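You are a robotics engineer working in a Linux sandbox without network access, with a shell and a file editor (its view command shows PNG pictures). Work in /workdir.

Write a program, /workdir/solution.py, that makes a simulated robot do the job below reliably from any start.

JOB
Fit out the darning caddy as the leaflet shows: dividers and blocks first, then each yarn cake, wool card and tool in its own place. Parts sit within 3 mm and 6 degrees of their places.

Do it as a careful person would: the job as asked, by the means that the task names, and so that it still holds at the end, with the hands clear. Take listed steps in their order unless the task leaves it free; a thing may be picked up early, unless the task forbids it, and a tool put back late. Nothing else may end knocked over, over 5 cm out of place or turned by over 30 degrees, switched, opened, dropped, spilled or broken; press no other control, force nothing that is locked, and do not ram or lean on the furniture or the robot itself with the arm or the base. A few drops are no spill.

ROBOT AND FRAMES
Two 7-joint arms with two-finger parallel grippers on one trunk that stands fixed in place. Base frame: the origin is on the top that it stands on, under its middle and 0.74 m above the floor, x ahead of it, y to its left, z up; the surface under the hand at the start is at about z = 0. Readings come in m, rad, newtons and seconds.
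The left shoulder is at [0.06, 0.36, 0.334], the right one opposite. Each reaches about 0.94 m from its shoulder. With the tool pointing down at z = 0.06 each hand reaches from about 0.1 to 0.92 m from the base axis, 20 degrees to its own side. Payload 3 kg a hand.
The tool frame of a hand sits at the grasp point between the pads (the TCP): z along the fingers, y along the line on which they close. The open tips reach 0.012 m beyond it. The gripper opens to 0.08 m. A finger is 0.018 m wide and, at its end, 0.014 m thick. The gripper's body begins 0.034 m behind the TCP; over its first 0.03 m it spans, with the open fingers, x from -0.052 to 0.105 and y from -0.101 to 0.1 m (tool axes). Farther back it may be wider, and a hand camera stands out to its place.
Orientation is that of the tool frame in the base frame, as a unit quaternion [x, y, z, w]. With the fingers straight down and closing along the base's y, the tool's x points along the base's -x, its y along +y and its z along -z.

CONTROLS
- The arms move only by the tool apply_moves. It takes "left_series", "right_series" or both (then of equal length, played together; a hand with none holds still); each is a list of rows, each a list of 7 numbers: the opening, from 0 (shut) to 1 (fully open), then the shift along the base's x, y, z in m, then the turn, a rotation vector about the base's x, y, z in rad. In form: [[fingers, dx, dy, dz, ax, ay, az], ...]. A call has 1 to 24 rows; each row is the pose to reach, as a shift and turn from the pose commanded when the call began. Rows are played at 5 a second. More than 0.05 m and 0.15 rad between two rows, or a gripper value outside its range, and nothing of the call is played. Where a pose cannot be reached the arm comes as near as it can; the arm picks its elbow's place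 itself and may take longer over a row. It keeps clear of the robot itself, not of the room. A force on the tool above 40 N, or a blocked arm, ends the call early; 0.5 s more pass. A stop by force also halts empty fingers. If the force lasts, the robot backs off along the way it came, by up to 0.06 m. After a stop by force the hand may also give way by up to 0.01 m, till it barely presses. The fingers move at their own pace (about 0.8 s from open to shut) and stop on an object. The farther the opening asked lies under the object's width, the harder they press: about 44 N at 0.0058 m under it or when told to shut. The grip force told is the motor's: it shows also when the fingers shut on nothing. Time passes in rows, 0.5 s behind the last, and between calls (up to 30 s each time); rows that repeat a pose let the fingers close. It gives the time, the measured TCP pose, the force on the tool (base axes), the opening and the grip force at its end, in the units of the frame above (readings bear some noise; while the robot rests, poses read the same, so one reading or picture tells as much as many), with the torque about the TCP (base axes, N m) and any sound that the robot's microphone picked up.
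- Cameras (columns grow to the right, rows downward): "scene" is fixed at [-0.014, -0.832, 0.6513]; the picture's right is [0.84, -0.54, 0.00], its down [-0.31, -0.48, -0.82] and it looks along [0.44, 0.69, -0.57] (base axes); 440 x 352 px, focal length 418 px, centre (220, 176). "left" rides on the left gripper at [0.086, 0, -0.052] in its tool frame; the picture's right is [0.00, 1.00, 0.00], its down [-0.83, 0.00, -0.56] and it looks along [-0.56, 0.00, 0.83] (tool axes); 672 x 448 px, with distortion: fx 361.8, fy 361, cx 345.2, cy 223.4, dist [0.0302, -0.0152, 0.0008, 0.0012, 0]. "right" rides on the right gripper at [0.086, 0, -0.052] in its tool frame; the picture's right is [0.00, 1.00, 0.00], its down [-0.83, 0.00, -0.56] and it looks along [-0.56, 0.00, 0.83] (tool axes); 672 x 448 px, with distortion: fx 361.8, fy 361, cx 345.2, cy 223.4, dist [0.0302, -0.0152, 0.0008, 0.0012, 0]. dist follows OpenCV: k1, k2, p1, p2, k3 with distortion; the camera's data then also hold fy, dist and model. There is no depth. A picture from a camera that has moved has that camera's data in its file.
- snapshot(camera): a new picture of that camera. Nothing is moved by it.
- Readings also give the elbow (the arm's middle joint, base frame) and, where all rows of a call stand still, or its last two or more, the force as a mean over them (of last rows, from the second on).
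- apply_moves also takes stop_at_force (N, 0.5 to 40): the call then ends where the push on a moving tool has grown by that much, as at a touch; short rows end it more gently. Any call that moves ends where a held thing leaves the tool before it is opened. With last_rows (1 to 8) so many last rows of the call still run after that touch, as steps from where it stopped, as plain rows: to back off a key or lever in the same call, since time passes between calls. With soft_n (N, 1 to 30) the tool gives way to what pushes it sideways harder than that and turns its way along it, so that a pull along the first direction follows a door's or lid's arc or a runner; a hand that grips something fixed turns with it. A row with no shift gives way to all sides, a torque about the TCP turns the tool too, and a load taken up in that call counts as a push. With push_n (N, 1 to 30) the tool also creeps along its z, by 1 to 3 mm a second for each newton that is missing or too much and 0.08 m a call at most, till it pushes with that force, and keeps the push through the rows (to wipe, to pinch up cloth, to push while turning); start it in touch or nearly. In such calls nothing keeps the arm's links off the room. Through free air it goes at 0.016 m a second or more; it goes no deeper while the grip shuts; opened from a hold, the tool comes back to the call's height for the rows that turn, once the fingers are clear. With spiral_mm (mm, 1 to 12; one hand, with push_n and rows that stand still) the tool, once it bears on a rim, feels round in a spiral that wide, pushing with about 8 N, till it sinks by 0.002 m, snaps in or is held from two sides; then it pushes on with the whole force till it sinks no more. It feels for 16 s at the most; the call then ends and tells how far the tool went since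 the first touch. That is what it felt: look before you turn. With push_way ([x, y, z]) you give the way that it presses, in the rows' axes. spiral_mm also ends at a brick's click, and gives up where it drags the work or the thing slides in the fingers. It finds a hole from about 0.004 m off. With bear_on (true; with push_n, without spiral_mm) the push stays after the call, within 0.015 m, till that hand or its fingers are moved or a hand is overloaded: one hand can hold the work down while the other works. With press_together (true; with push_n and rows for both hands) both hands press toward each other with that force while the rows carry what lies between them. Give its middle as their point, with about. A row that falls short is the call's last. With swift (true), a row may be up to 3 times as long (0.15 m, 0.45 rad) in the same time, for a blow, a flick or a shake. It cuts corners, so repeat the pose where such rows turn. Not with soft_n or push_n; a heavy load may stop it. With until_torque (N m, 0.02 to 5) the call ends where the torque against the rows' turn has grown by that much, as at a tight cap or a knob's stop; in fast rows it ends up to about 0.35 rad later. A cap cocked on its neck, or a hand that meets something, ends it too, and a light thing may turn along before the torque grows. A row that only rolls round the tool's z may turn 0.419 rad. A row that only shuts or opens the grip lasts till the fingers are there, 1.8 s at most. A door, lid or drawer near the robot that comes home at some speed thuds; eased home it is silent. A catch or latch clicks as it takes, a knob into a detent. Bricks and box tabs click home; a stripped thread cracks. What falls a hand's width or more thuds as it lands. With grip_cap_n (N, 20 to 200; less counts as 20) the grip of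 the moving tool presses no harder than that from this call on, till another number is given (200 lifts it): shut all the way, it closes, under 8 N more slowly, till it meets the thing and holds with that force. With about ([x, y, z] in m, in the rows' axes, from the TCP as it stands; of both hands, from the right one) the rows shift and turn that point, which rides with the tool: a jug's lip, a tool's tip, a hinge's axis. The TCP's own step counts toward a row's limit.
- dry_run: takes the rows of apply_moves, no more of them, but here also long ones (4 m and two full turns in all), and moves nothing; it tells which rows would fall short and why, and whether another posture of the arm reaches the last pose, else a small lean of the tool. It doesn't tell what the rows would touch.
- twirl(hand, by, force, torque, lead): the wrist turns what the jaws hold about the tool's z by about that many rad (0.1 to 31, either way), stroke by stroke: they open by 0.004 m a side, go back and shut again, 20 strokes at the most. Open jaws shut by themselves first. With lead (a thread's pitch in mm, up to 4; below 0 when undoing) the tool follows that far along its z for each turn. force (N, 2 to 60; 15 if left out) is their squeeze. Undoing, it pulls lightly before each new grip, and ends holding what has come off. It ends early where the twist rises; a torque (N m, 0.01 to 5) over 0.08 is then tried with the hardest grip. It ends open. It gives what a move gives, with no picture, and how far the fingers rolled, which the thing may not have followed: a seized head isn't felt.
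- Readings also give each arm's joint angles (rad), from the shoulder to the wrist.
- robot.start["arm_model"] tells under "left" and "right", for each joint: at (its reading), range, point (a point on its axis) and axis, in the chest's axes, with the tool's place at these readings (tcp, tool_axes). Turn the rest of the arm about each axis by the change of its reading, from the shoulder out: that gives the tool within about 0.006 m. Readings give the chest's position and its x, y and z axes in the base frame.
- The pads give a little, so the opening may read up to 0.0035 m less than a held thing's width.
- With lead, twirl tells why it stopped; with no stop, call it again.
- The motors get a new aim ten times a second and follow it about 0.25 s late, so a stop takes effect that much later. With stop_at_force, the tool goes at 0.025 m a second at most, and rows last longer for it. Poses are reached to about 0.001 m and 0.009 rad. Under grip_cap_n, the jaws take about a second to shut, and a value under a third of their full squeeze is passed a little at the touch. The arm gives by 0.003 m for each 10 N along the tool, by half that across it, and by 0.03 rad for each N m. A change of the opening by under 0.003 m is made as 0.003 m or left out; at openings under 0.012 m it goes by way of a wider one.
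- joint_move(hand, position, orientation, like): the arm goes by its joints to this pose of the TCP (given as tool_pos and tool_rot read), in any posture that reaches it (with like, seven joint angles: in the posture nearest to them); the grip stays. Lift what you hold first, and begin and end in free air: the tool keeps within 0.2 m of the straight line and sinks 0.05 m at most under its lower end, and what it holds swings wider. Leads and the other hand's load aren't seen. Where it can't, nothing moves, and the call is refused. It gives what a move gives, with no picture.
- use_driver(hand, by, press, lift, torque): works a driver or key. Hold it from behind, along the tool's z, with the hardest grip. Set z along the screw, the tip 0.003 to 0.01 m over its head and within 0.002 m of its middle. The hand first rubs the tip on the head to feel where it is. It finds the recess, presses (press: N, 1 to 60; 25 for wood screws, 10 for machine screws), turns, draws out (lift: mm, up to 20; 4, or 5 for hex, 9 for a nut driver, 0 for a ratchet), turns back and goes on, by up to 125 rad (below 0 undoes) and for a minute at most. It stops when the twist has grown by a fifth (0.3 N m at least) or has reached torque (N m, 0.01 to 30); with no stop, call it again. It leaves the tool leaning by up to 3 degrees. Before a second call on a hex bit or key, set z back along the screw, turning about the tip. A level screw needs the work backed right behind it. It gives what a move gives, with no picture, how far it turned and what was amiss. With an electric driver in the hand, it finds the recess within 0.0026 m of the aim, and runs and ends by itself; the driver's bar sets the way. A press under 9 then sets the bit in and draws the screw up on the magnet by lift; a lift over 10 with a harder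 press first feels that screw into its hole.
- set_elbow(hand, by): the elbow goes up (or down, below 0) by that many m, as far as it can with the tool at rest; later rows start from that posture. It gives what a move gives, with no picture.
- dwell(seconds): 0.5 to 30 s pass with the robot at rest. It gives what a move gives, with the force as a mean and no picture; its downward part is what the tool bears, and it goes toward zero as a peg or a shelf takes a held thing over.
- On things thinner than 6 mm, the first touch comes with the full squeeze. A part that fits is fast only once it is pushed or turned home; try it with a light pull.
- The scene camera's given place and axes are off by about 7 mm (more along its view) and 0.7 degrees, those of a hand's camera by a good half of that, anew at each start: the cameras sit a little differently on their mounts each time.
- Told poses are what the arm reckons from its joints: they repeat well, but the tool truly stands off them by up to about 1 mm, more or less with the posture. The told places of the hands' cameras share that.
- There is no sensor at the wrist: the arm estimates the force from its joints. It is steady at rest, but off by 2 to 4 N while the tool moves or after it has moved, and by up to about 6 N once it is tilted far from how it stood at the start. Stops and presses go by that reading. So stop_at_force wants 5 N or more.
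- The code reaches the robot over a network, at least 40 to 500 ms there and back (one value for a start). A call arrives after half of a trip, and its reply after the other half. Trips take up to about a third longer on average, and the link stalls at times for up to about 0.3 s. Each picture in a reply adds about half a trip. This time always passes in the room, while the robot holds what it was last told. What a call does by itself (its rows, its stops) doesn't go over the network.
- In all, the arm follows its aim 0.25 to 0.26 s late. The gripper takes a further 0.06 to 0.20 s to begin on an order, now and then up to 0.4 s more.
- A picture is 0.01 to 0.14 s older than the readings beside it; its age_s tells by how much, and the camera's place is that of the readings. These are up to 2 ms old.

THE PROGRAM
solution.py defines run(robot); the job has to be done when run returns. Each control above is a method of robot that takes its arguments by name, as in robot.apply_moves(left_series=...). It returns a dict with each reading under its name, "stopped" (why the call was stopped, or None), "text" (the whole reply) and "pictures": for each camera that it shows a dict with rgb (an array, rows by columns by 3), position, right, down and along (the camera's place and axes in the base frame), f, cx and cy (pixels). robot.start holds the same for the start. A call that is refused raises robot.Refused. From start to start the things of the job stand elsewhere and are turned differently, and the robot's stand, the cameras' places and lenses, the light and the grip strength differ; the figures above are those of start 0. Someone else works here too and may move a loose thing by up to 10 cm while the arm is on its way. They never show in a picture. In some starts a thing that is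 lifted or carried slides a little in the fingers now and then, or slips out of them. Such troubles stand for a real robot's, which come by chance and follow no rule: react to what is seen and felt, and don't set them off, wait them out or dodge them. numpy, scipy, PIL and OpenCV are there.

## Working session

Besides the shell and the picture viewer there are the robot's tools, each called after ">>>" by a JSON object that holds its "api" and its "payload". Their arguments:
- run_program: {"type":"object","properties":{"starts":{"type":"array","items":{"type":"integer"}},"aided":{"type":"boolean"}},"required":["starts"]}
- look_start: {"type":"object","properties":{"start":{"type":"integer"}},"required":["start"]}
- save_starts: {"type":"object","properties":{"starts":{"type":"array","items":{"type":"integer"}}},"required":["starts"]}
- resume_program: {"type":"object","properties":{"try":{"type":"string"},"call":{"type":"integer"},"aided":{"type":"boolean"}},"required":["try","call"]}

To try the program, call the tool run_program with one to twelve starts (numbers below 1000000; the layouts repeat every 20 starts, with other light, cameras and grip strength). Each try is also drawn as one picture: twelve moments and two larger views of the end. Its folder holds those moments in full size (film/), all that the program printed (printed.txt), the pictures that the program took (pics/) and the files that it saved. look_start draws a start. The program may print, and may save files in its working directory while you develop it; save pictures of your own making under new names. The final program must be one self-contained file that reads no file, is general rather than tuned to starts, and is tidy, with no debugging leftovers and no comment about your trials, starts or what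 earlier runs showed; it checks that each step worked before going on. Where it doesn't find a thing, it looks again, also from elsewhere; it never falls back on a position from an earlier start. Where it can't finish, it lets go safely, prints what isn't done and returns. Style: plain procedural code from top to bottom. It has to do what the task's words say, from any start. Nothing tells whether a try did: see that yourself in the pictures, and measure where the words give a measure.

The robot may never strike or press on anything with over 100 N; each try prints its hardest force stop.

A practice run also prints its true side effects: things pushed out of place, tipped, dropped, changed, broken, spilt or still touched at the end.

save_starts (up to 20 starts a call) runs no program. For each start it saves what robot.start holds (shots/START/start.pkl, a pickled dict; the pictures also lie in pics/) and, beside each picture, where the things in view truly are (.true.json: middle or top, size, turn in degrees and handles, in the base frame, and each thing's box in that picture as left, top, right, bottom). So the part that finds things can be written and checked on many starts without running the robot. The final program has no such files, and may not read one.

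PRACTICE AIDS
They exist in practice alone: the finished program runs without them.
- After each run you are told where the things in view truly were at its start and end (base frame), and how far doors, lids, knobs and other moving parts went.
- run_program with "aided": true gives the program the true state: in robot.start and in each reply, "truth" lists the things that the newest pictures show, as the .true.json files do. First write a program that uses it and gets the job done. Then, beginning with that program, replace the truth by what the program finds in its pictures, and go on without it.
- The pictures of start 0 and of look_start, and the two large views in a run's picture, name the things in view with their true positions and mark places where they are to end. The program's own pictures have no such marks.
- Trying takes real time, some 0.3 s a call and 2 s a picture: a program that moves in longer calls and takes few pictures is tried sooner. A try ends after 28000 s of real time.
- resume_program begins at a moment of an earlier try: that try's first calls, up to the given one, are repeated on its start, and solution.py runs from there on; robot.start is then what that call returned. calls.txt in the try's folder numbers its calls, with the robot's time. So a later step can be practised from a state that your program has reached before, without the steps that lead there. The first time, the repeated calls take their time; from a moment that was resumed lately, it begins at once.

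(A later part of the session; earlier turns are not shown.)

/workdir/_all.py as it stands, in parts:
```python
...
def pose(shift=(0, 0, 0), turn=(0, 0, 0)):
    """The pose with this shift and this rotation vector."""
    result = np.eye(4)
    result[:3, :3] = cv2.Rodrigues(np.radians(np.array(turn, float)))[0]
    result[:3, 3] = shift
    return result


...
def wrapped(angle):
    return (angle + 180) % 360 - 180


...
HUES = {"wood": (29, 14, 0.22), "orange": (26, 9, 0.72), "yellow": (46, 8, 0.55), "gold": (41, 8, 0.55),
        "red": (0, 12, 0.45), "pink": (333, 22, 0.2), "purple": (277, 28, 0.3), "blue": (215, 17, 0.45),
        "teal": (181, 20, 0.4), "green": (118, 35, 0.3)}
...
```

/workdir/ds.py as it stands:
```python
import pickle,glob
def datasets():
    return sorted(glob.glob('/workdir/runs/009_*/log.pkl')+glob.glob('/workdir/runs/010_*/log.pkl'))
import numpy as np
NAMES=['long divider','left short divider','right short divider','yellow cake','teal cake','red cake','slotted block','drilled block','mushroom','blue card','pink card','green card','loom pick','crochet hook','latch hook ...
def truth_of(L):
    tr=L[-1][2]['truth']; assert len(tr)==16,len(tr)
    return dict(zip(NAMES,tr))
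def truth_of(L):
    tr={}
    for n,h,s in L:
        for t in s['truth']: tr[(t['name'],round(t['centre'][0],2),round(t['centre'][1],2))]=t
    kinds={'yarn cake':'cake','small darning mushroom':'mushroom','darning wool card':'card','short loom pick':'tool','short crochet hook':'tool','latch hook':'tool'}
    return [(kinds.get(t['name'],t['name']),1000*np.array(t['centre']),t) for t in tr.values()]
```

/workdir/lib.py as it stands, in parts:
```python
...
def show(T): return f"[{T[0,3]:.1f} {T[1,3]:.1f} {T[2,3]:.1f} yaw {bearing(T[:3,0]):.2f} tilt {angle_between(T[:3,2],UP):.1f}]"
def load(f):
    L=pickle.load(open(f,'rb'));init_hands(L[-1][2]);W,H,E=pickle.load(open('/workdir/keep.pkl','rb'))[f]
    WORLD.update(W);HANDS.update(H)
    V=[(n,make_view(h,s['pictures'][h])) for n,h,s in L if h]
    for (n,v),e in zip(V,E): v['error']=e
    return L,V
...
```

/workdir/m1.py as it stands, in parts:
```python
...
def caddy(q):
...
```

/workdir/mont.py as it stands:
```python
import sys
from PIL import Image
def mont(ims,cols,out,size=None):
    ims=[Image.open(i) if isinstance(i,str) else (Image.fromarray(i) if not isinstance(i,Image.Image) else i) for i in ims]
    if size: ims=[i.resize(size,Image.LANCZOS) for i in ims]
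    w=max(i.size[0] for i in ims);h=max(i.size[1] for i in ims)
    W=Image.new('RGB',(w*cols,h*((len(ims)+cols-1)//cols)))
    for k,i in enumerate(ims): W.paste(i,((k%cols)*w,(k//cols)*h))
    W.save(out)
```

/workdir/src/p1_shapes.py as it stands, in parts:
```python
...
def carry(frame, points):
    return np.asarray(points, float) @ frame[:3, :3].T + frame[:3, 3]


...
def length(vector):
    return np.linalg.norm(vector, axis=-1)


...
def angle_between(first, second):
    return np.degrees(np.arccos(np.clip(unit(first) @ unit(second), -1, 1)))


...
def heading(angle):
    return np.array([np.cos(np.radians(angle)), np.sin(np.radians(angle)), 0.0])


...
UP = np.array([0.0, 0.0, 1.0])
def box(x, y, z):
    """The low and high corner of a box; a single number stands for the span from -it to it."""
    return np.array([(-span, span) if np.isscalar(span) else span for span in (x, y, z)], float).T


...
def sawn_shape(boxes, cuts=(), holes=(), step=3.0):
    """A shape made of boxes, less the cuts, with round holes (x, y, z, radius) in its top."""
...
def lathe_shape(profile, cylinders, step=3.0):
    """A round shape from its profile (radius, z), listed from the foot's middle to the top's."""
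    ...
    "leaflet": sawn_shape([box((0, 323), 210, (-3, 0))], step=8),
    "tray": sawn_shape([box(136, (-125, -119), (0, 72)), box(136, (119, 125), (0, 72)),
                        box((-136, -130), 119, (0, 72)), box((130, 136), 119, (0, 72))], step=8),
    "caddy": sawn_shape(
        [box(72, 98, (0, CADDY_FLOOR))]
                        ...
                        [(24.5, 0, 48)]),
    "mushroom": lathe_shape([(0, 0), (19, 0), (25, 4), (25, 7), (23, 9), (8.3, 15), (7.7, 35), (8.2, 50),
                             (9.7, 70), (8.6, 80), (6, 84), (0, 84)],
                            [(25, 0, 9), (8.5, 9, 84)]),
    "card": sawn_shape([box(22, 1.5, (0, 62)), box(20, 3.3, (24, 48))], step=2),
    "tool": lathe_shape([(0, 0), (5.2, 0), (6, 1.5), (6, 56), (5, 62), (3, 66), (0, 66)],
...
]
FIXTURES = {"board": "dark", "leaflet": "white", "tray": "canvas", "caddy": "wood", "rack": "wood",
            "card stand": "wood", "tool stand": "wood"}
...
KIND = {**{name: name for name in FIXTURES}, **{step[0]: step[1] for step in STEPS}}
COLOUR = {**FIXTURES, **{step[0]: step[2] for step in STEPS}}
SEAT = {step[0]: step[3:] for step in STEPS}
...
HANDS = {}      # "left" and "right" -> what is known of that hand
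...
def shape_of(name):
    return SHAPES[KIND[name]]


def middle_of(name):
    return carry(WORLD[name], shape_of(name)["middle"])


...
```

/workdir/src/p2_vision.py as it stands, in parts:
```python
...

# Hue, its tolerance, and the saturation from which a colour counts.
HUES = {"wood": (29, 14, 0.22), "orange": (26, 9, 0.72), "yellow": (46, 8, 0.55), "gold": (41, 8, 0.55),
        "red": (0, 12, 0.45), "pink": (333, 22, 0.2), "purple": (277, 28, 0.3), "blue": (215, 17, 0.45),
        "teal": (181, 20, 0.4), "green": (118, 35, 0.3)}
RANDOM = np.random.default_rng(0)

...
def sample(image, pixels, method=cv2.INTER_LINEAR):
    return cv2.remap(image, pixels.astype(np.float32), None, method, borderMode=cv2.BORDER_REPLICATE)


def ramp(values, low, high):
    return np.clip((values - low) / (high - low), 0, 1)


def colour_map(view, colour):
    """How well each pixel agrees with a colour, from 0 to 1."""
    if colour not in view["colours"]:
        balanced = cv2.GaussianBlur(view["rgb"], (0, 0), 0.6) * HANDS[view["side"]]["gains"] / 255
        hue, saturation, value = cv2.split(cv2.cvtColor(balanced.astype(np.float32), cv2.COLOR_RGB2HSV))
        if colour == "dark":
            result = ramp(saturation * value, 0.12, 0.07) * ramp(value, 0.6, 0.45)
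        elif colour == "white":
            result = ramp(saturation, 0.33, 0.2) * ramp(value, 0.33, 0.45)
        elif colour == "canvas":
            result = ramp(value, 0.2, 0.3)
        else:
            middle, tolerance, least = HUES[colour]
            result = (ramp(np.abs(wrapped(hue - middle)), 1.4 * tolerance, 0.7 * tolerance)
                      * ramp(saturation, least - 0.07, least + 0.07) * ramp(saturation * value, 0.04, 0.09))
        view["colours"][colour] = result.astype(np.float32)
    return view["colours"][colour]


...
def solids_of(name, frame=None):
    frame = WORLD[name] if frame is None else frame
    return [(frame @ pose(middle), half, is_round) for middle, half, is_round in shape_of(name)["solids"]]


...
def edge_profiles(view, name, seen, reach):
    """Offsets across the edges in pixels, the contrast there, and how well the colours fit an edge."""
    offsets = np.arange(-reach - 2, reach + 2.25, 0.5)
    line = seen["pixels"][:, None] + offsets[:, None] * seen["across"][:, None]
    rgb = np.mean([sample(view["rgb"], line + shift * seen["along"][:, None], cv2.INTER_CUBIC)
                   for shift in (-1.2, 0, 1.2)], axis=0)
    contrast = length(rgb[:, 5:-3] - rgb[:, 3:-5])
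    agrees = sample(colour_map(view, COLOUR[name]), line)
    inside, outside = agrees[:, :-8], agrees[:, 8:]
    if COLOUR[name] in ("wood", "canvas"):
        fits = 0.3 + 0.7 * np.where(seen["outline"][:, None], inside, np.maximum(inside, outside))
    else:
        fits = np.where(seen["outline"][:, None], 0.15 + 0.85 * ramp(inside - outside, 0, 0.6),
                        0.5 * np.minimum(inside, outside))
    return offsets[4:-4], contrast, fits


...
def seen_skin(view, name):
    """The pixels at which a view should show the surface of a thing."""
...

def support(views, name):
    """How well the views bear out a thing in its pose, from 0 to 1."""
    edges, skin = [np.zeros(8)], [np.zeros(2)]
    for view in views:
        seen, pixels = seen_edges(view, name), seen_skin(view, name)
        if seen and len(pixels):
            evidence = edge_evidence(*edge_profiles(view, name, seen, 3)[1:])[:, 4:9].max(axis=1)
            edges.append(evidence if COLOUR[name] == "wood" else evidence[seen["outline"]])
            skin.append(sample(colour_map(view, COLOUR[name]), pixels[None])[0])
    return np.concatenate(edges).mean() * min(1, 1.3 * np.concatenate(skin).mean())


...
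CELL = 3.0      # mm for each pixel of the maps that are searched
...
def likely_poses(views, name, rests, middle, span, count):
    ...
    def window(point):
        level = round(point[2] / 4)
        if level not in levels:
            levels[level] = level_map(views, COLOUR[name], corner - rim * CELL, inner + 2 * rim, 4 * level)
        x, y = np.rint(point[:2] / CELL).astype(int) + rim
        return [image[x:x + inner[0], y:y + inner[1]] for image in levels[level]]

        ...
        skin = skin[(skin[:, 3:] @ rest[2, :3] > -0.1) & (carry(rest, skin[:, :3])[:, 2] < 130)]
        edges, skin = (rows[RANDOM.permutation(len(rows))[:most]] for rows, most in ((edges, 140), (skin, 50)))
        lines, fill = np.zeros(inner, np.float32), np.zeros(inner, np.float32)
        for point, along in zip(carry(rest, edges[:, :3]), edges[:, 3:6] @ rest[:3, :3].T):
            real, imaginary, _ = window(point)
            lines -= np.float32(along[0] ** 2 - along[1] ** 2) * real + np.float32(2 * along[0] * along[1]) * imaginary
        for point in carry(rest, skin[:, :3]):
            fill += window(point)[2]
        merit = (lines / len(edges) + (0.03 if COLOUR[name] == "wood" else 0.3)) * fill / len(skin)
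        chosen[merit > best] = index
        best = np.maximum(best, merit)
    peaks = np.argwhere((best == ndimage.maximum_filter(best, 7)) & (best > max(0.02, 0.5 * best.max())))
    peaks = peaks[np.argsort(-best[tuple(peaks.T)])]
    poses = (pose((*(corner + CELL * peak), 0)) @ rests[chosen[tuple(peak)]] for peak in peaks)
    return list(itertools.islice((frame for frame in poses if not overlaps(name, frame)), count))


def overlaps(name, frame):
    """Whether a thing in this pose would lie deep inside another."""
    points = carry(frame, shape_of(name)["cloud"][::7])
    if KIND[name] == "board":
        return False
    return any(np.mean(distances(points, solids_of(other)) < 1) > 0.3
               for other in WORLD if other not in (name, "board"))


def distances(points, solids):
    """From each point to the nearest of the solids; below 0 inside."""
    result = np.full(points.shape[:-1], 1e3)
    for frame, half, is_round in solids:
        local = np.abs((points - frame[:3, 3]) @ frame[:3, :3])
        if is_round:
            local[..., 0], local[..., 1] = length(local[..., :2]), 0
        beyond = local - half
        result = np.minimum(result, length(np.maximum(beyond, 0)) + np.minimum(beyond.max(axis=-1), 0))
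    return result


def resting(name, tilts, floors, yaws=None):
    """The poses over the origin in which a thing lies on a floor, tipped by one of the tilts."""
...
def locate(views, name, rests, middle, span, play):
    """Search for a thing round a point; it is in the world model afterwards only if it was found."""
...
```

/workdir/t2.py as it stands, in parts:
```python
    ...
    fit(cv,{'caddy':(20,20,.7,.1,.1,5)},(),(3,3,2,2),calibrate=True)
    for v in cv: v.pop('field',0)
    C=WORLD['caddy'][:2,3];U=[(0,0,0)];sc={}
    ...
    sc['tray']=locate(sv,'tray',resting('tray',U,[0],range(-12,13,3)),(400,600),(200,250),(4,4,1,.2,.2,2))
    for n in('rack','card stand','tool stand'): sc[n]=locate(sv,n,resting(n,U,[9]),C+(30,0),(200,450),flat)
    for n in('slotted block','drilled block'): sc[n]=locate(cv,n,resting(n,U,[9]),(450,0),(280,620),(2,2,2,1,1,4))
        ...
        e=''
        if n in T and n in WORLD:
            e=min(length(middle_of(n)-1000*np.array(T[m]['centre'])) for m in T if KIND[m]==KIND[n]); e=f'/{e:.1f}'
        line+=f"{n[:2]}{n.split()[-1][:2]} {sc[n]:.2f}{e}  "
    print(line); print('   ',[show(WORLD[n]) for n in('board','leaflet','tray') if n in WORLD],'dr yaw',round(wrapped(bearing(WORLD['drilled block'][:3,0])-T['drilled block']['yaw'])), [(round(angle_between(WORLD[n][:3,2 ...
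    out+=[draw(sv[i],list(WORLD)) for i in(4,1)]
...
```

View /workdir/v/a.png

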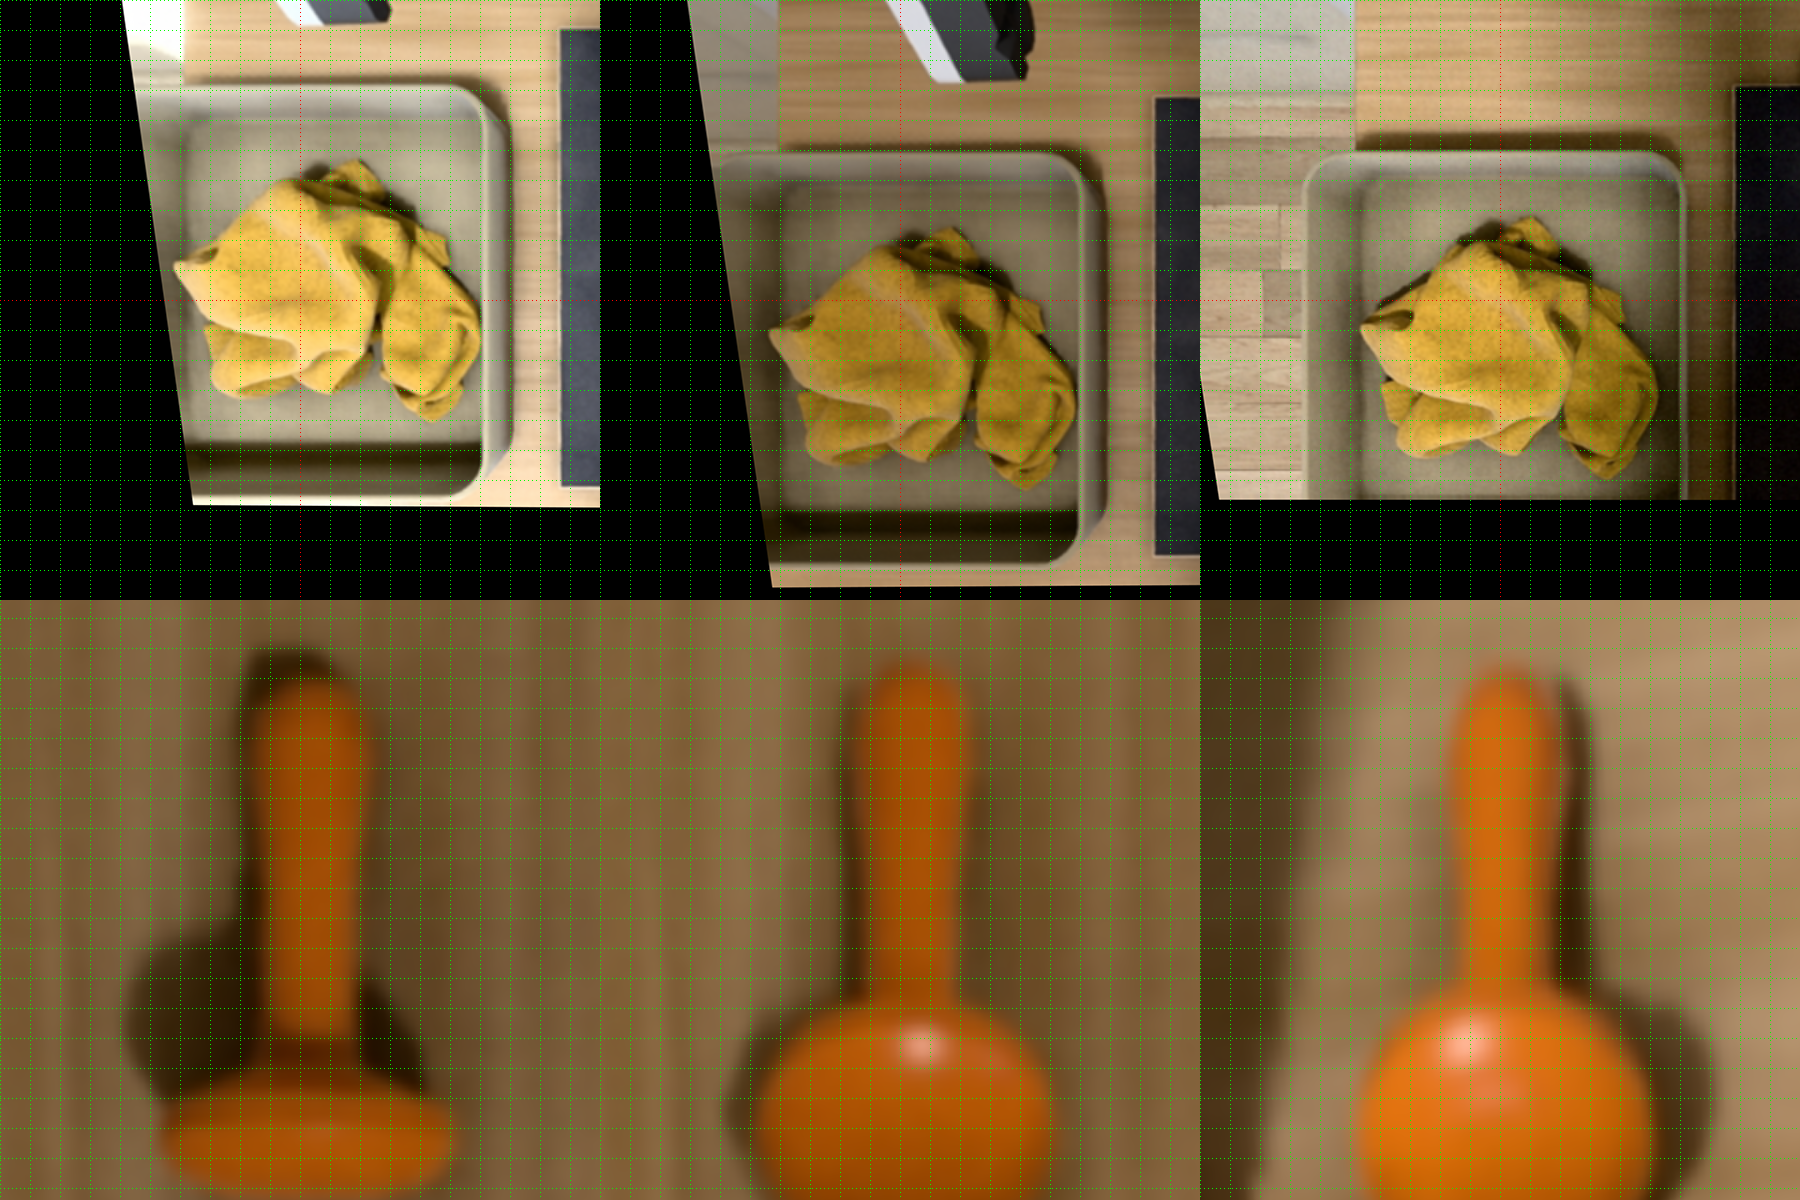

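```bash
cd /workdir; python3 - <<'E'
s=open('src/p1_shapes.py').read()
a=s.index('    "tray": sawn');b=s.index('    "caddy": sawn')
s=s[:a]+'    "basket": sawn_shape([box(139.5, 128.5, (0, 70))], step=8),\n'+s[b:]
s=s.replace('"tray": "canvas"','"basket": "canvas"')
a=s.index('    "mushroom": lathe');b=s.index('    "card": sawn')
s=s[:a]+'''    "mushroom": lathe_shape([(0, 0), (10, 0.3), (18, 2.3), (23, 5), (25, 8), (24.5, 10.5), (21.5, 13), (12, 17),
                             (8.2, 23), (7.5, 35), (7.9, 48), (9.6, 68), (9.4, 75), (7, 81.5), (3.5, 84), (0, 84)],
                            [(20, 0, 4), (25, 4, 13), (8.5, 13, 84)]),
'''+s[b:]
open('src/p1_shapes.py','w').write(s)
s=open('src/p2_vision.py').read()
s=s.replace('''        elif colour == "canvas":
            result = ramp(value, 0.2, 0.3)
''','')
s=s.replace('"green": (118, 35, 0.3)}','"green": (118, 35, 0.3), "canvas": (50, 13, 0.08)}')
s=s.replace('if COLOUR[name] in ("wood", "canvas"):','if COLOUR[name] == "wood":')
s=s.replace('''        merit = (lines / len(edges) + (0.03 if COLOUR[name] == "wood" else 0.3)) * fill / len(skin)
''','''        merit = (lines / len(edges) + 0.03) * fill / len(skin)
        if COLOUR[name] != "wood":
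            ring = [window(rest[:3, :3] @ shape["middle"] + rest[:3, 3] + (rim - 1) * CELL * heading(angle))[2]
                    for angle in range(0, 360, 30)]
            merit += 0.3 * (fill / len(skin) - np.mean(ring, axis=0))
''')
a=s.index('def overlaps');b=s.index('def distances')
s=s[:a]+'''def overlaps(name, frame):
    """Whether the upper half of a part in this pose would lie inside another thing."""
    points = carry(frame, shape_of(name)["cloud"][::5])
    points = points[points[:, 2] >= np.median(points[:, 2])]
    return name in SEAT and any(np.mean(distances(points, solids_of(other)) < 2) > 0.4
                                for other in WORLD if other not in (name, "board"))


'''+s[b:]
s=s.replace('''def support(views''','''def balance_colours(views, side):
    """Take out a camera's colour cast, going by the wood of the caddy."""
    colours = np.vstack([sample(view["rgb"], pixels[None])[0] for view in views if view["side"] == side
                         for pixels in [seen_skin(view, "caddy")] if len(pixels)])
    shown = np.median(colours / colours.sum(axis=1, keepdims=True), axis=0)
    HANDS[side]["gains"] = np.clip(CADDY_TINT / shown, 0.8, 1.25)


def support(views''')
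s=s.replace('RANDOM = np','CADDY_TINT = np.array([0.465, 0.325, 0.21])\nRANDOM = np')
open('src/p2_vision.py','w').write(s)
s=open('t2.py').read()
s=s.replace("'tray'","'basket'").replace("v.pop('field',0)","v.pop('field',0);v['colours']={}\n    for s in HANDS: balance_colours(cv,s)")
a=s.index("        if n in T and");b=s.index("        line+=")
s=s[:a]+"""        if n in SEAT and n in WORLD:
            e=min(length(middle_of(n)-c) for k,c,t in T if k==KIND[n]); e=f'/{e:.1f}'
"""+s[b:]
a=s.index("    print(line)");b=s.index("    out+=")
s=s[:a]+"""    print(line); print('   ',[show(WORLD[n]) for n in('basket',) if n in WORLD],[(round(angle_between(WORLD[n][:3,2],UP))) for n in('yellow cake','teal cake','red cake','mushroom') if n in WORLD],[h['gains'] for h in HANDS.values()])
"""+s[b:]
open('t2.py','w').write(s)
E
python3 t2.py
```

```text
_start12 t=17 bobo 0.70  lele 0.58  baba 0.24  rara 0.84  cast 0.82  tost 0.87  slbl 0.89/0.9  drbl 0.88/1.1  reca 0.72/0.9  teca 0.87/0.6  yeca 0.65/2.4  mumu 0.72/1.8  lodi 0.41/36.8  ledi 0.67/0.3  ridi 0.56/44.3  grca 0.82/0.2  pica 0.26/0.2  blca 0.87/0.5  laho 0.41/1.0  crho 0.55/1.3  lopi 0.84/1.4  neca 0.81/0.9  
    ['[364.5 691.9 0.8 yaw 0.07 tilt 0.0]'] [11, 2, 1, 0] [array([0.94, 1.01, 1.15]), array([1.04, 1.02, 0.9 ])]
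_start14 t=16 bobo 0.86  lele 0.53  baba 0.32  rara 0.81  cast 0.87  tost 0.84  slbl 0.87/0.8  drbl 0.88/0.9  reca 0.83/0.8  teca 0.88/0.9  yeca 0.56/5.6  mumu 0.65/3.4  lodi 0.65/0.6  ledi 0.81/0.4  ridi 0.80/0.4  grca 0.85/1.5  pica 0.44/1.7  blca 0.90/1.2  laho 0.38/1.4  crho 0.44/0.8  lopi 0.79/1.5  neca 0.77/1.1  
    ['[322.2 635.4 0.4 yaw -0.11 tilt 0.0]'] [88, 1, 2, 23] [array([0.91, 1.  , 1.25]), array([0.99, 1.01, 1.02])]
9_start3 t=15 bobo 0.82  lele 0.72  baba 0.36  rara 0.85  cast 0.95  tost 0.93  slbl 0.93/0.4  drbl 0.93/0.4  reca 0.77/0.6  teca 0.88/1.4  yeca 0.75/1.3  mumu 0.55/1.4  lodi 0.43/39.9  ledi 0.66/51.3  ridi 0.64/0.6  grca 0.00  pica 0.00  blca 0.00  laho 0.54/1.0  crho 0.68/0.4  lopi 0.87/0.7  neca 0.76/1.4  
    ['[364.0 683.3 0.4 yaw 0.08 tilt 0.0]'] [4, 3, 2, 103] [array([0.97, 1.  , 1.09]), array([1.02, 1.02, 0.94])]
_start20 t=15 bobo 0.87  lele 0.63  baba 0.36  rara 0.80  cast 0.92  tost 0.95  slbl 0.92/1.1  drbl 0.90/1.2  reca 0.75/0.9  teca 0.87/2.2  yeca 0.78/1.2  mumu 0.79/2.5  lodi 0.31/37.1  ledi 0.54/51.0  ridi 0.58/49.3  grca 0.00  pica 0.00  blca 0.00  laho 0.72/1.3  crho 0.79/1.2  lopi 0.74/1.4  neca 0.79/1.4  
    ['[363.9 500.2 2.1 yaw -0.11 tilt 0.0]'] [2, 2, 2, 0] [array([0.94, 0.99, 1.21]), array([0.97, 1.  , 1.07])]
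_start25 t=16 bobo 0.79  lele 0.66  baba 0.33  rara 0.75  cast 0.93  tost 0.84  slbl 0.90/1.3  drbl 0.89/1.3  reca 0.81/1.0  teca 0.81/2.6  yeca 0.70/1.8  mumu 0.67/2.5  lodi 0.51/3.5  ledi 0.66/2.0  ridi 0.54/1.0  grca 0.82/1.2  pica 0.60/1.5  blca 0.88/1.1  laho 0.56/1.2  crho 0.62/0.9  lopi 0.55/0.9  neca 0.77/1.0  
    ['[357.3 551.9 -2.0 yaw 0.15 tilt 0.0]'] [1, 2, 3, 21] [array([0.89, 0.99, 1.25]), array([0.9 , 1.03, 1.24])]
_start26 t=14 bobo 0.82  lele 0.77  baba 0.42  rara 0.83  cast 0.94  tost 0.84  slbl 0.91/0.8  drbl 0.92/0.8  reca 0.83/1.4  teca 0.90/1.3  yeca 0.76/2.0  mumu 0.51/1.7  lodi 0.56/4.2  ledi 0.83/0.5  ridi 0.81/0.5  grca 0.86/0.9  pica 0.45/0.5  blca 0.88/0.2  laho 0.04  crho 0.00  lopi 0.02  neca 0.18/142.8  
    ['[323.4 551.4 -2.9 yaw 0.11 tilt 0.1]'] [2, 1, 1, 0] [array([0.95, 1.  , 1.13]), array([1.03, 1.02, 0.92])]
_start28 t=14 bobo 0.80  lele 0.40  baba 0.40  rara 0.79  cast 0.94  tost 0.84  slbl 0.86/0.7  drbl 0.87/0.7  reca 0.79/0.8  teca 0.85/0.6  yeca 0.77/0.7  mumu 0.73/1.9  lodi 0.29/72.2  ledi 0.59/49.5  ridi 0.58/3.9  grca 0.00  pica 0.00  blca 0.00  laho 0.43/0.9  crho 0.84/0.9  lopi 0.88/1.1  neca 0.63/1.1  
    ['[364.8 683.5 0.4 yaw -0.14 tilt 0.2]'] [2, 2, 2, 103] [array([0.87, 1.  , 1.25]), array([0.94, 1.02, 1.12])]
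_start29 t=15 bobo 0.71  lele 0.63  baba 0.22  rara 0.84  cast 0.81  tost 0.82  slbl 0.89/1.1  drbl 0.87/1.2  reca 0.76/1.3  teca 0.87/2.6  yeca 0.92/1.0  mumu 0.75/0.9  lodi 0.46/78.5  ledi 0.67/48.3  ridi 0.66/51.0  grca 0.80/0.6  pica 0.46/0.6  blca 0.89/0.8  laho 0.36/0.9  crho 0.47/1.0  lopi 0.77/0.8  neca 0.80/1.2  
    ['[364.9 635.1 0.4 yaw 0.10 tilt 0.2]'] [2, 2, 2, 1] [array([0.91, 1.01, 1.23]), array([1.  , 1.02, 0.96])]
_start37 t=14 bobo 0.76  lele 0.60  baba 0.36  rara 0.58  cast 0.86  tost 0.76  slbl 0.89/0.6  drbl 0.87/0.7  reca 0.84/0.8  teca 0.88/3.1  yeca 0.69/1.3  mumu 0.56/1.2  lodi 0.39/293.7  ledi 0.00  ridi 0.00  grca 0.86/1.1  pica 0.24/0.4  blca 0.90/0.8  laho 0.21/124.1  crho 0.00  lopi 0.01  neca 0.22/144.6  
    ['[323.3 697.6 -0.3 yaw 0.02 tilt 0.1]'] [2, 4, 1, 0] [array([0.82, 1.03, 1.25]), array([0.99, 1.01, 1.02])]
_start41 t=16 bobo 0.89  lele 0.62  baba 0.53  rara 0.76  cast 0.89  tost 0.79  slbl 0.87/0.9  drbl 0.87/0.8  reca 0.80/1.8  teca 0.80/2.5  yeca 0.89/1.2  mumu 0.75/1.2  lodi 0.52/3.7  ledi 0.63/0.6  ridi 0.62/0.5  grca 0.86/1.1  pica 0.53/1.1  blca 0.86/1.0  laho 0.06  crho 0.00  lopi 0.00  neca 0.21/171.4  
    ['[323.1 550.6 -1.8 yaw -0.12 tilt 0.1]'] [1, 0, 2, 0] [array([0.88, 1.01, 1.25]), array([0.99, 1.01, 1.01])]
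```

```bash
cd /workdir; cat > c2.py <<'E'
from lib import *
from ds import *
import collections
D=collections.defaultdict(list)
for f in datasets():
    L,V=load(f);T=truth_of(L);C=WORLD['caddy'][:3,3]*(1,1,0)
    for n,p,y in [('pink card',(118.5,-189,13),90),('green card',(118.5,-255,13),90),('blue card',(118.5,-321,13),90),('crochet hook',(-10,-174,13),0),('needle case',(-10,-218,13),0),('latch hook',(-10,-262,13),0),('loom pick',(-10,-306,13),0),('long divider',(23,290,13),90),('left short divider',(-15,290,13),90),('right short divider',(-53,290,13),90),('card stand',(120,-255,9),0),('tool stand',(-10,-240,9),0)]:
        WORLD[n]=pose(C+p,(0,0,y))
    for s in HANDS:
        vs=[v for n,v in V if v['side']==s]
        col={}
        for n in WORLD:
            c=[sample(v['rgb'],p[None])[0] for v in vs for p in[seen_skin(v,n)] if len(p)]
            if c: col[n]=np.vstack(c)
        def tint(c): m=np.median(c/c.sum(1,keepdims=True),0);return m
        l=col['leaflet'];l=l[(l.max(1)<250)&(l.sum(1)>np.percentile(l.sum(1),30))]
        refs={'none':np.ones(3)/3,'board':tint(col['board'])-(-.005,-.005,.01),'leaf':tint(l)}
        print(f[-16:-8],s[0],(refs['board']*300).round(),(refs['leaf']*300).round(),(tint(col['caddy'])*300).round(),end=' | ' if s=='left' else '\n')
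        for k,r in refs.items():
            for n,c in col.items():
                if len(c)>20:
                    hsv=cv2.cvtColor((c/(3*r)/255).astype(np.float32)[None],cv2.COLOR_RGB2HSV)[0]
                    h0=HUES.get(COLOUR[n],(0,))[0];hsv[:,0]=wrapped(hsv[:,0]-h0)+h0
                    D[k,COLOUR[n] if n!='latch hook' else 'latch',].append(np.percentile(hsv,[20,50,80],axis=0))
for (k,c),r in sorted(D.items(),key=lambda a:a[0][::-1]):
    r=np.array(r)
    if k!='board':print(f'{c:7s}{k:6s}','H lo/med/hi',np.percentile(r[:,0,0],3).round(),np.percentile(r[:,1,0],[3,50,97]).round(),np.percentile(r[:,2,0],97).round(),'S',np.percentile(r[:,0,1],3).round(2),np.percentile(r[:,1,1],[3,50,97]),np.percentile(r[:,2,1],97).round(2),'V',np.percentile(r[:,0,2],3).round(2),np.percentile(r[:,1,2],[3,50,97]))
E
python3 c2.py
```

```text
_start12 l [ 93.  95. 113.] [ 99.  99. 102.] [148.  97.  55.] | _start12 r [ 94.  96. 110.] [100.  99. 100.] [135.  96.  70.]
_start14 l [106.  96.  98.] [102. 100.  98.] [154.  97.  48.] | _start14 r [107.  97.  96.] [105. 100.  95.] [141.  96.  62.]
9_start3 l [ 96.  97. 107.] [ 99. 100. 101.] [144.  98.  58.] | 9_start3 r [ 99.  96. 104.] [102.  99.  98.] [137.  96.  67.]
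_start20 l [103.  99.  97.] [100. 100. 100.] [149.  99.  52.] | _start20 r [107.  99.  94.] [101. 100.  99.] [144.  98.  59.]
_start25 l [110. 100.  90.] [104. 101.  95.] [157.  99.  43.] | _start25 r [122.  97.  81.] [113.  99.  88.] [154.  95.  51.]
_start26 l [100.  97. 102.] [101. 100.  99.] [146.  97.  56.] | _start26 r [100.  96. 104.] [102.  99. 100.] [136.  96.  69.]
_start28 l [102.  96. 101.] [103. 100.  97.] [160.  97.  42.] | _start28 r [105.  96.  99.] [106.  99.  95.] [148.  96.  56.]
_start29 l [104.  96.  99.] [104.  99.  96.] [153.  96.  51.] | _start29 r [104.  96. 100.] [105.  99.  96.] [139.  95.  65.]
_start37 l [124.  96.  82.] [110.  98.  91.] [171.  95.  33.] | _start37 r [115.  97.  88.] [107. 100.  93.] [144.  96.  59.]
_start41 l [106.  97.  97.] [106. 100.  94.] [159.  97.  44.] | _start41 r [103.  96. 100.] [103. 100.  96.] [141.  97.  62.]
blue   leaf   H lo/med/hi 212.0 [215. 217. 221.] 353.0 S 0.19 [0.5  0.67 0.79] 0.88 V 0.22 [0.31 0.39 0.54]
blue   none   H lo/med/hi 209.0 [214. 218. 222.] 365.0 S 0.2 [0.45 0.65 0.77] 0.87 V 0.21 [0.3  0.37 0.55]
canvas leaf   H lo/med/hi 36.0 [40. 41. 41.] 43.0 S 0.24 [0.34 0.47 0.73] 0.91 V 0.19 [0.3  0.49 0.71]
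canvas none   H lo/med/hi 31.0 [33. 39. 41.] 43.0 S 0.21 [0.34 0.53 0.74] 0.91 V 0.2 [0.31 0.49 0.77]
dark   leaf   H lo/med/hi -130.0 [-126. -102.    3.] 20.0 S 0.04 [0.09 0.12 0.2 ] 0.53 V 0.05 [0.14 0.2  0.25]
dark   none   H lo/med/hi -131.0 [-127.  -53.   19.] 25.0 S 0.04 [0.09 0.12 0.3 ] 0.58 V 0.06 [0.13 0.21 0.26]
gold   leaf   H lo/med/hi 36.0 [38. 39. 39.] 43.0 S 0.7 [0.88 0.92 0.95] 0.98 V 0.31 [0.39 0.49 0.66]
gold   none   H lo/med/hi 33.0 [34. 37. 39.] 42.0 S 0.7 [0.87 0.93 0.96] 0.98 V 0.33 [0.41 0.51 0.71]
green  leaf   H lo/med/hi 64.0 [ 97. 109. 118.] 126.0 S 0.44 [0.53 0.62 0.72] 0.82 V 0.2 [0.25 0.34 0.5 ]
green  none   H lo/med/hi 60.0 [ 88. 105. 119.] 126.0 S 0.43 [0.53 0.62 0.74] 0.83 V 0.2 [0.25 0.34 0.5 ]
latch  leaf   H lo/med/hi -64.0 [23. 28. 31.] 37.0 S 0.03 [0.1  0.16 0.23] 0.46 V 0.32 [0.4  0.56 0.84]
latch  none   H lo/med/hi -44.0 [17. 27. 31.] 42.0 S 0.02 [0.07 0.2  0.36] 0.54 V 0.33 [0.42 0.58 0.86]
orange leaf   H lo/med/hi 24.0 [26. 29. 30.] 31.0 S 0.6 [0.74 0.93 0.98] 0.99 V 0.41 [0.5  0.69 0.93]
orange none   H lo/med/hi 22.0 [24. 28. 28.] 29.0 S 0.64 [0.78 0.93 0.98] 0.99 V 0.42 [0.52 0.74 0.99]
pink   leaf   H lo/med/hi 321.0 [330. 336. 352.] 373.0 S 0.28 [0.32 0.34 0.39] 0.53 V 0.29 [0.44 0.6  0.8 ]
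pink   none   H lo/med/hi 321.0 [328. 342. 361.] 373.0 S 0.28 [0.31 0.37 0.45] 0.57 V 0.3 [0.47 0.62 0.84]
purple leaf   H lo/med/hi 269.0 [278. 281. 286.] 323.0 S 0.48 [0.6  0.7  0.78] 0.92 V 0.18 [0.25 0.37 0.52]
purple none   H lo/med/hi 269.0 [276. 285. 304.] 332.0 S 0.49 [0.6  0.69 0.78] 0.92 V 0.18 [0.25 0.35 0.52]
red    leaf   H lo/med/hi -9.0 [-4.  2. 10.] 16.0 S 0.6 [0.69 0.81 0.95] 0.98 V 0.16 [0.32 0.46 0.79]
red    none   H lo/med/hi -9.0 [-4.  3. 10.] 15.0 S 0.62 [0.71 0.83 0.95] 0.98 V 0.16 [0.34 0.48 0.79]
teal   leaf   H lo/med/hi 168.0 [175. 180. 182.] 183.0 S 0.59 [0.68 0.83 0.9 ] 0.96 V 0.09 [0.14 0.3  0.55]
teal   none   H lo/med/hi 161.0 [169. 178. 183.] 184.0 S 0.56 [0.65 0.83 0.89] 0.95 V 0.09 [0.14 0.3  0.55]
white  leaf   H lo/med/hi -155.0 [14. 25. 29.] 103.0 S 0.01 [0.02 0.04 0.1 ] 0.53 V 0.36 [0.53 0.67 0.79]
white  none   H lo/med/hi -156.0 [-125.   27.   35.] 50.0 S 0.01 [0.04 0.09 0.2 ] 0.6 V 0.37 [0.55 0.7  0.82]
wood   leaf   H lo/med/hi 25.0 [27. 32. 35.] 36.0 S 0.25 [0.32 0.48 0.8 ] 0.93 V 0.18 [0.28 0.5  0.78]
wood   none   H lo/med/hi 24.0 [25. 30. 34.] 35.0 S 0.26 [0.31 0.52 0.82] 0.94 V 0.19 [0.29 0.52 0.81]
yellow leaf   H lo/med/hi 43.0 [44. 45. 46.] 47.0 S 0.55 [0.75 0.83 0.9 ] 0.96 V 0.23 [0.38 0.49 0.65]
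yellow none   H lo/med/hi 38.0 [39. 43. 46.] 47.0 S 0.59 [0.75 0.83 0.91] 0.96 V 0.24 [0.39 0.49 0.68]
```

```bash
cd /workdir; python3 - <<'E'
s=open('src/p2_vision.py').read()
a=s.index('# Hue, its');b=s.index('RANDOM = np')
s=s[:a]+'''# For each colour: its hue and how far that may stray, the span of its saturation, and its least chroma.
HUES = {"wood": (31, 14, 0.18, 2, 0.05), "canvas": (43, 7, 0.15, 2, 0.05), "orange": (28, 7, 0.7, 2, 0.28),
        "yellow": (46, 6, 0.52, 2, 0.13), "gold": (39, 6, 0.66, 2, 0.2), "red": (1, 14, 0.54, 2, 0.09),
        "pink": (338, 33, 0.2, 0.56, 0.08), "purple": (283, 28, 0.35, 2, 0.07), "blue": (217, 15, 0.38, 2, 0.09),
        "teal": (179, 18, 0.42, 2, 0.05), "green": (108, 42, 0.33, 2, 0.07)}
'''+s[b:]
a=s.index('            middle, tolerance, least = HUES');b=s.index('        view["colours"][colour] = ')
s=s[:a]+'''            middle, stray, least, most, chroma = HUES[colour]
            result = (ramp(np.abs(wrapped(hue - middle)), 1.3 * stray, 0.7 * stray)
                      * ramp(saturation, least - 0.06, least + 0.06) * ramp(saturation, most + 0.06, most - 0.06)
                      * ramp(saturation * value, 0.7 * chroma, 1.2 * chroma))
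'''+s[b:]
a=s.index('def balance_colours');b=s.index('def support(')
s=s[:a]+'''def balance_colours(views, side):
    """Take out a camera's colour cast, going by the paper of the leaflet."""
    views = [view for view in views if view["side"] == side]
    colours = np.vstack([np.zeros((0, 3))] + [sample(view["rgb"], pixels[None])[0] for view in views
                                              for pixels in [seen_skin(view, "leaflet")] if len(pixels)])
    colours = colours[(colours.max(axis=1) < 250) & (colours.min(axis=1) > 0.65 * colours.max(axis=1) + 10)]
    if len(colours) > 15:
        HANDS[side]["gains"] = 1 / np.median(colours / colours.mean(axis=1, keepdims=True), axis=0)
    for view in views:
        view["colours"].clear()


'''+s[b:]
open('src/p2_vision.py','w').write(s)
s=open('t2.py').read()
s=s.replace(";v['colours']={}\n    for s in HANDS: balance_colours(cv,s)","")
s=s.replace("    sc['basket']=","    for s in HANDS: balance_colours(cv,s)\n    sc['basket']=")
s=s.replace("for n in('rack','card stand','tool stand'): sc","for n in('rack',): sc")
a=s.index("        st={");b=s.index("    line=")
s=s[:a]+"""        if 'divider' in k: sc[n]=locate(sv,n,resting(n,U,[13]),WORLD['rack'][:2,3],(60,60),(2,2,.7,1.5,1.5,2))
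        if k in('card','tool','needle case'): sc[n]=locate(sv,n,resting(n,U,[13]),WORLD['board'][:2,3],(170,440),(2,2,.7,1.5,1.5,2))
    for n,ks in(('card stand',('card',)),('tool stand',('tool','needle case'))):
        sc[n]=locate(sv,n,resting(n,U,[9]),np.median([middle_of(m) for m in WORLD if KIND[m] in ks],axis=0),(40,40),flat)
"""+s[b:]
s=s.replace(",[h['gains'] for h in HANDS.values()])",")").replace("print(line); print('   ',","print(line,")
open('t2.py','w').write(s)
E
python3 t2.py
```

```text
_start12 t=14 bobo 0.94  lele 0.74  baba 0.43  rara 0.85  slbl 0.94/0.9  drbl 0.93/1.1  reca 0.80/0.8  teca 0.87/0.6  yeca 0.80/2.0  mumu 0.79/1.9  lodi 0.94/0.5  ledi 0.91/0.4  ridi 0.89/0.3  grca 0.74/1.5  pica 0.66/0.5  blca 0.77/0.6  laho 0.31/1.4  crho 0.27/1.3  lopi 0.25/337.5  neca 0.53/0.9  cast 0.95  tost 0.95   ['[359.6 634.1 0.0 yaw 0.06 tilt 0.1]'] [13, 2, 2, 0]
_start14 t=14 bobo 0.91  lele 0.72  baba 0.51  rara 0.57  slbl 0.94/0.8  drbl 0.94/0.9  reca 0.87/0.8  teca 0.88/0.9  yeca 0.71/0.7  mumu 0.79/3.7  lodi 0.52/295.6  ledi 0.53/294.0  ridi 0.00  grca 0.77/1.3  pica 0.73/1.0  blca 0.85/1.1  laho 0.21/1.4  crho 0.21/0.8  lopi 0.55/389.3  neca 0.48/0.8  cast 0.96  tost 0.90   ['[322.0 634.3 0.5 yaw -0.11 tilt 0.1]'] [93, 1, 2, 23]
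9_start3 t=15 bobo 0.91  lele 0.78  baba 0.33  rara 0.86  slbl 0.94/0.3  drbl 0.94/0.4  reca 0.79/0.4  teca 0.88/0.7  yeca 0.87/1.0  mumu 0.73/1.2  lodi 0.93/0.6  ledi 0.92/0.5  ridi 0.90/0.6  grca 0.75/0.8  pica 0.76/1.1  blca 0.79/0.3  laho 0.38/0.7  crho 0.29/0.1  lopi 0.58/0.7  neca 0.48/1.2  cast 0.95  tost 0.97   ['[359.0 684.5 -0.7 yaw 0.05 tilt 0.1]'] [3, 3, 2, 104]
_start20 t=15 bobo 0.87  lele 0.73  baba 0.30  rara 0.85  slbl 0.94/1.1  drbl 0.92/1.3  reca 0.80/0.8  teca 0.88/2.2  yeca 0.91/1.2  mumu 0.80/2.0  lodi 0.93/0.7  ledi 0.92/0.7  ridi 0.90/0.4  grca 0.74/1.2  pica 0.78/1.7  blca 0.64/1.5  laho 0.27/1.5  crho 0.37/1.3  lopi 0.43/1.5  neca 0.57/1.4  cast 0.96  tost 0.97   ['[359.8 500.8 0.6 yaw 0.07 tilt 0.2]'] [2, 3, 2, 0]
_start25 t=15 bobo 0.78  lele 0.60  baba 0.47  rara 0.82  slbl 0.94/1.3  drbl 0.91/1.3  reca 0.83/1.0  teca 0.81/2.4  yeca 0.77/1.7  mumu 0.78/2.6  lodi 0.88/1.0  ledi 0.90/1.0  ridi 0.89/1.0  grca 0.76/1.0  pica 0.73/1.2  blca 0.82/0.9  laho 0.27/1.0  crho 0.26/1.2  lopi 0.36/278.4  neca 0.49/1.0  cast 0.95  tost 0.86   ['[322.7 551.7 -1.4 yaw 0.19 tilt 0.1]'] [2, 2, 3, 21]
_start26 t=15 bobo 0.85  lele 0.78  baba 0.52  rara 0.86  slbl 0.95/0.8  drbl 0.94/0.8  reca 0.78/1.4  teca 0.90/1.3  yeca 0.84/1.8  mumu 0.66/1.3  lodi 0.89/0.6  ledi 0.92/0.5  ridi 0.91/0.5  grca 0.77/0.8  pica 0.77/0.4  blca 0.83/0.5  laho 0.28/1.0  crho 0.29/1.3  lopi 0.53/327.0  neca 0.50/1.3  cast 0.96  tost 0.84   ['[322.7 584.3 -0.2 yaw 0.26 tilt 0.2]'] [2, 2, 2, 1]
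_start28 t=14 bobo 0.89  lele 0.65  baba 0.46  rara 0.82  slbl 0.94/0.7  drbl 0.92/0.7  reca 0.88/0.7  teca 0.84/0.6  yeca 0.84/0.7  mumu 0.83/2.0  lodi 0.95/0.6  ledi 0.91/0.5  ridi 0.90/0.6  grca 0.73/0.8  pica 0.64/1.7  blca 0.80/1.2  laho 0.27/0.9  crho 0.32/0.6  lopi 0.59/1.2  neca 0.49/1.0  cast 0.94  tost 0.96   ['[359.4 683.8 -0.6 yaw -0.05 tilt 0.2]'] [2, 2, 2, 103]
_start29 t=16 bobo 0.95  lele 0.74  baba 0.44  rara 0.85  slbl 0.95/1.2  drbl 0.94/1.2  reca 0.83/1.3  teca 0.87/2.8  yeca 0.92/1.0  mumu 0.77/0.9  lodi 0.93/0.7  ledi 0.89/0.6  ridi 0.88/0.6  grca 0.75/1.8  pica 0.53/0.5  blca 0.72/1.0  laho 0.29/0.5  crho 0.25/0.9  lopi 0.52/360.7  neca 0.52/1.1  cast 0.95  tost 0.94   ['[360.3 634.5 0.2 yaw 0.06 tilt 0.0]'] [2, 2, 2, 1]
_start37 t=16 bobo 0.62  lele 0.61  baba 0.36  rara 0.79  slbl 0.95/0.6  drbl 0.92/0.7  reca 0.84/0.8  teca 0.79/3.6  yeca 0.83/1.1  mumu 0.68/1.2  lodi 0.83/0.7  ledi 0.87/0.7  ridi 0.86/0.7  grca 0.79/0.9  pica 0.67/0.6  blca 0.81/0.8  laho 0.20/1.0  crho 0.25/1.1  lopi 0.36/327.7  neca 0.53/1.1  cast 0.96  tost 0.87   ['[323.0 733.5 -0.3 yaw 0.12 tilt 0.1]'] [2, 4, 1, 0]
_start41 t=17 bobo 0.91  lele 0.71  baba 0.40  rara 0.83  slbl 0.92/0.8  drbl 0.91/0.8  reca 0.82/1.8  teca 0.81/2.4  yeca 0.91/1.2  mumu 0.77/1.1  lodi 0.84/0.6  ledi 0.91/0.5  ridi 0.90/0.6  grca 0.76/0.9  pica 0.79/0.8  blca 0.83/1.0  laho 0.29/1.4  crho 0.30/1.1  lopi 0.48/375.1  neca 0.53/1.5  cast 0.95  tost 0.78   ['[322.8 584.4 -0.1 yaw -0.07 tilt 0.3]'] [1, 0, 2, 0]
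```

```bash
cd /workdir; python3 -c "
import pickle,numpy as np
s=pickle.load(open('shots/0/start.pkl','rb'))
m=s['arm_model']['left']
print(m.keys())
for k,v in m.items():
    if isinstance(v,list) and isinstance(v[0],dict):
        for j in v: print(j)
    else: print(k,v)
print([k for k in s])
"; grep -h -i -m3 "stopped\|out of reach\|fall short" runs/00[3-8]*/printed.txt | cut -c1-400 | head -12; ls runs/010_start20; head -5 runs/010_start20/calls.txt | cut -c1-200
```

```text
dict_keys(['at', 'range', 'point', 'axis', 'slides', 'tcp', 'tool_axes'])
at [0.30299, 0.37507, 0.13788, 1.73992, -0.05917, 1.03044, 0.46147]
range [[-2.86234, 2.86234], [-1.72788, 1.72788], [-2.86234, 2.86234], [0.10472, 3.03687], [-2.86234, 2.86234], [-0.57596, 3.12414], [-3.64774, 2.07694]]
point [[0.06, 0.36, 0.0], [0.06, 0.36, 0.0], [0.1705, 0.3255, 0.2941], [0.2397, 0.292, 0.2641], [0.5746, 0.1308, 0.1373], [0.5746, 0.1308, 0.1373], [0.6535, 0.0916, 0.0303]]
axis [[0.0, 0.0, -1.0], [0.2983, 0.9545, 0.0], [-0.3497, 0.1093, -0.9305], [0.4175, 0.9073, -0.0503], [-0.7679, 0.3819, 0.5143], [0.4455, 0.8953, 0.0003], [-0.0003, -0.0002, 1.0]]
slides [False, False, False, False, False, False, False]
tcp [0.6535, 0.0916, -0.0697]
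tool_axes [[-1.0, 0.0003, -0.0003], [0.0003, 1.0, 0.0002], [0.0003, 0.0002, -1.0]]
['stopped', 'text', 't', 'left_tool_pos', 'left_tool_rot', 'left_force', 'left_torque', 'left_opening', 'left_grip_force', 'left_joint angles', 'left_elbow', 'right_tool_pos', 'right_tool_rot', 'right_force', 'right_torque', 'right_opening', 'right_grip_force', 'right_joint angles', 'right_elbow', 'chest position', 'chest axes', 'pictures', 'arm_model']
snap real 0.58 ['stopped', 'text', 'taken', 'truth'] None
snap real 0.42 ['stopped', 'text', 'taken', 'truth'] None
snap real 0.42 ['stopped', 'text', 'taken', 'truth'] None
dry right [0.295, -0.336, 0.08] ['stopped', 'text', 'right hand would fall short', 'pictures'] right hand would fall short: row 7, 8 (row 7: the arm would meet the robot's body; short by 0.009 m and 0.0 rad; another posture of the arm reaches the last pose)
dry right [0.295, -0.336, 0.18] ['stopped', 'text', 'right hand would fall short', 'pictures'] right hand would fall short: row 6 (row 6: the arm would meet the robot's body; short by 0.029 m and 0.0 rad; no clear posture reaches the last pose from here; it does with the tool turned by [-0.192, 0.192, 0.0] rad about the base axes)
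dry right [0.307, -0.32, 0.16] ['stopped', 'text', 'right hand would fall short', 'pictures'] right hand would fall short: row 5, 6 (row 5: the arm would meet the robot's body; short by 0.012 m and 0.0 rad; another posture of the arm reaches the last pose)
move right [ 0.339 -0.378  0.161] 100 30 [0.3512, -0.4062, 0.1624] 60.6 right hand out of reach, approached as far as the arm can: row 4 (row 4: the arm would meet the robot's body; short by 0.011 m and 0.14 rad)
move left [0.34  0.31  0.059] -90 0 [0.3405, 0.3103, 0.0777] 141.8 left hand out of reach, approached as far as the arm can: row 6 (row 6: the arm would meet the robot's body; short by 0.019 m and 0.0 rad)
move left [0.34 0.31 0.06] -90 0 [0.3403, 0.3099, 0.0762] 162.1 left hand out of reach, approached as far as the arm can: row 4 (row 4: the arm would meet the robot's body; short by 0.009 m and 0.0 rad)
calls.txt
film
film.png
log.pkl
pics
printed.txt
solution.py
1 0.9 s apply_moves
2 1.9 s apply_moves
3 6.9 s apply_moves
4 8.5 s apply_moves
5 10.6 s dwell
```

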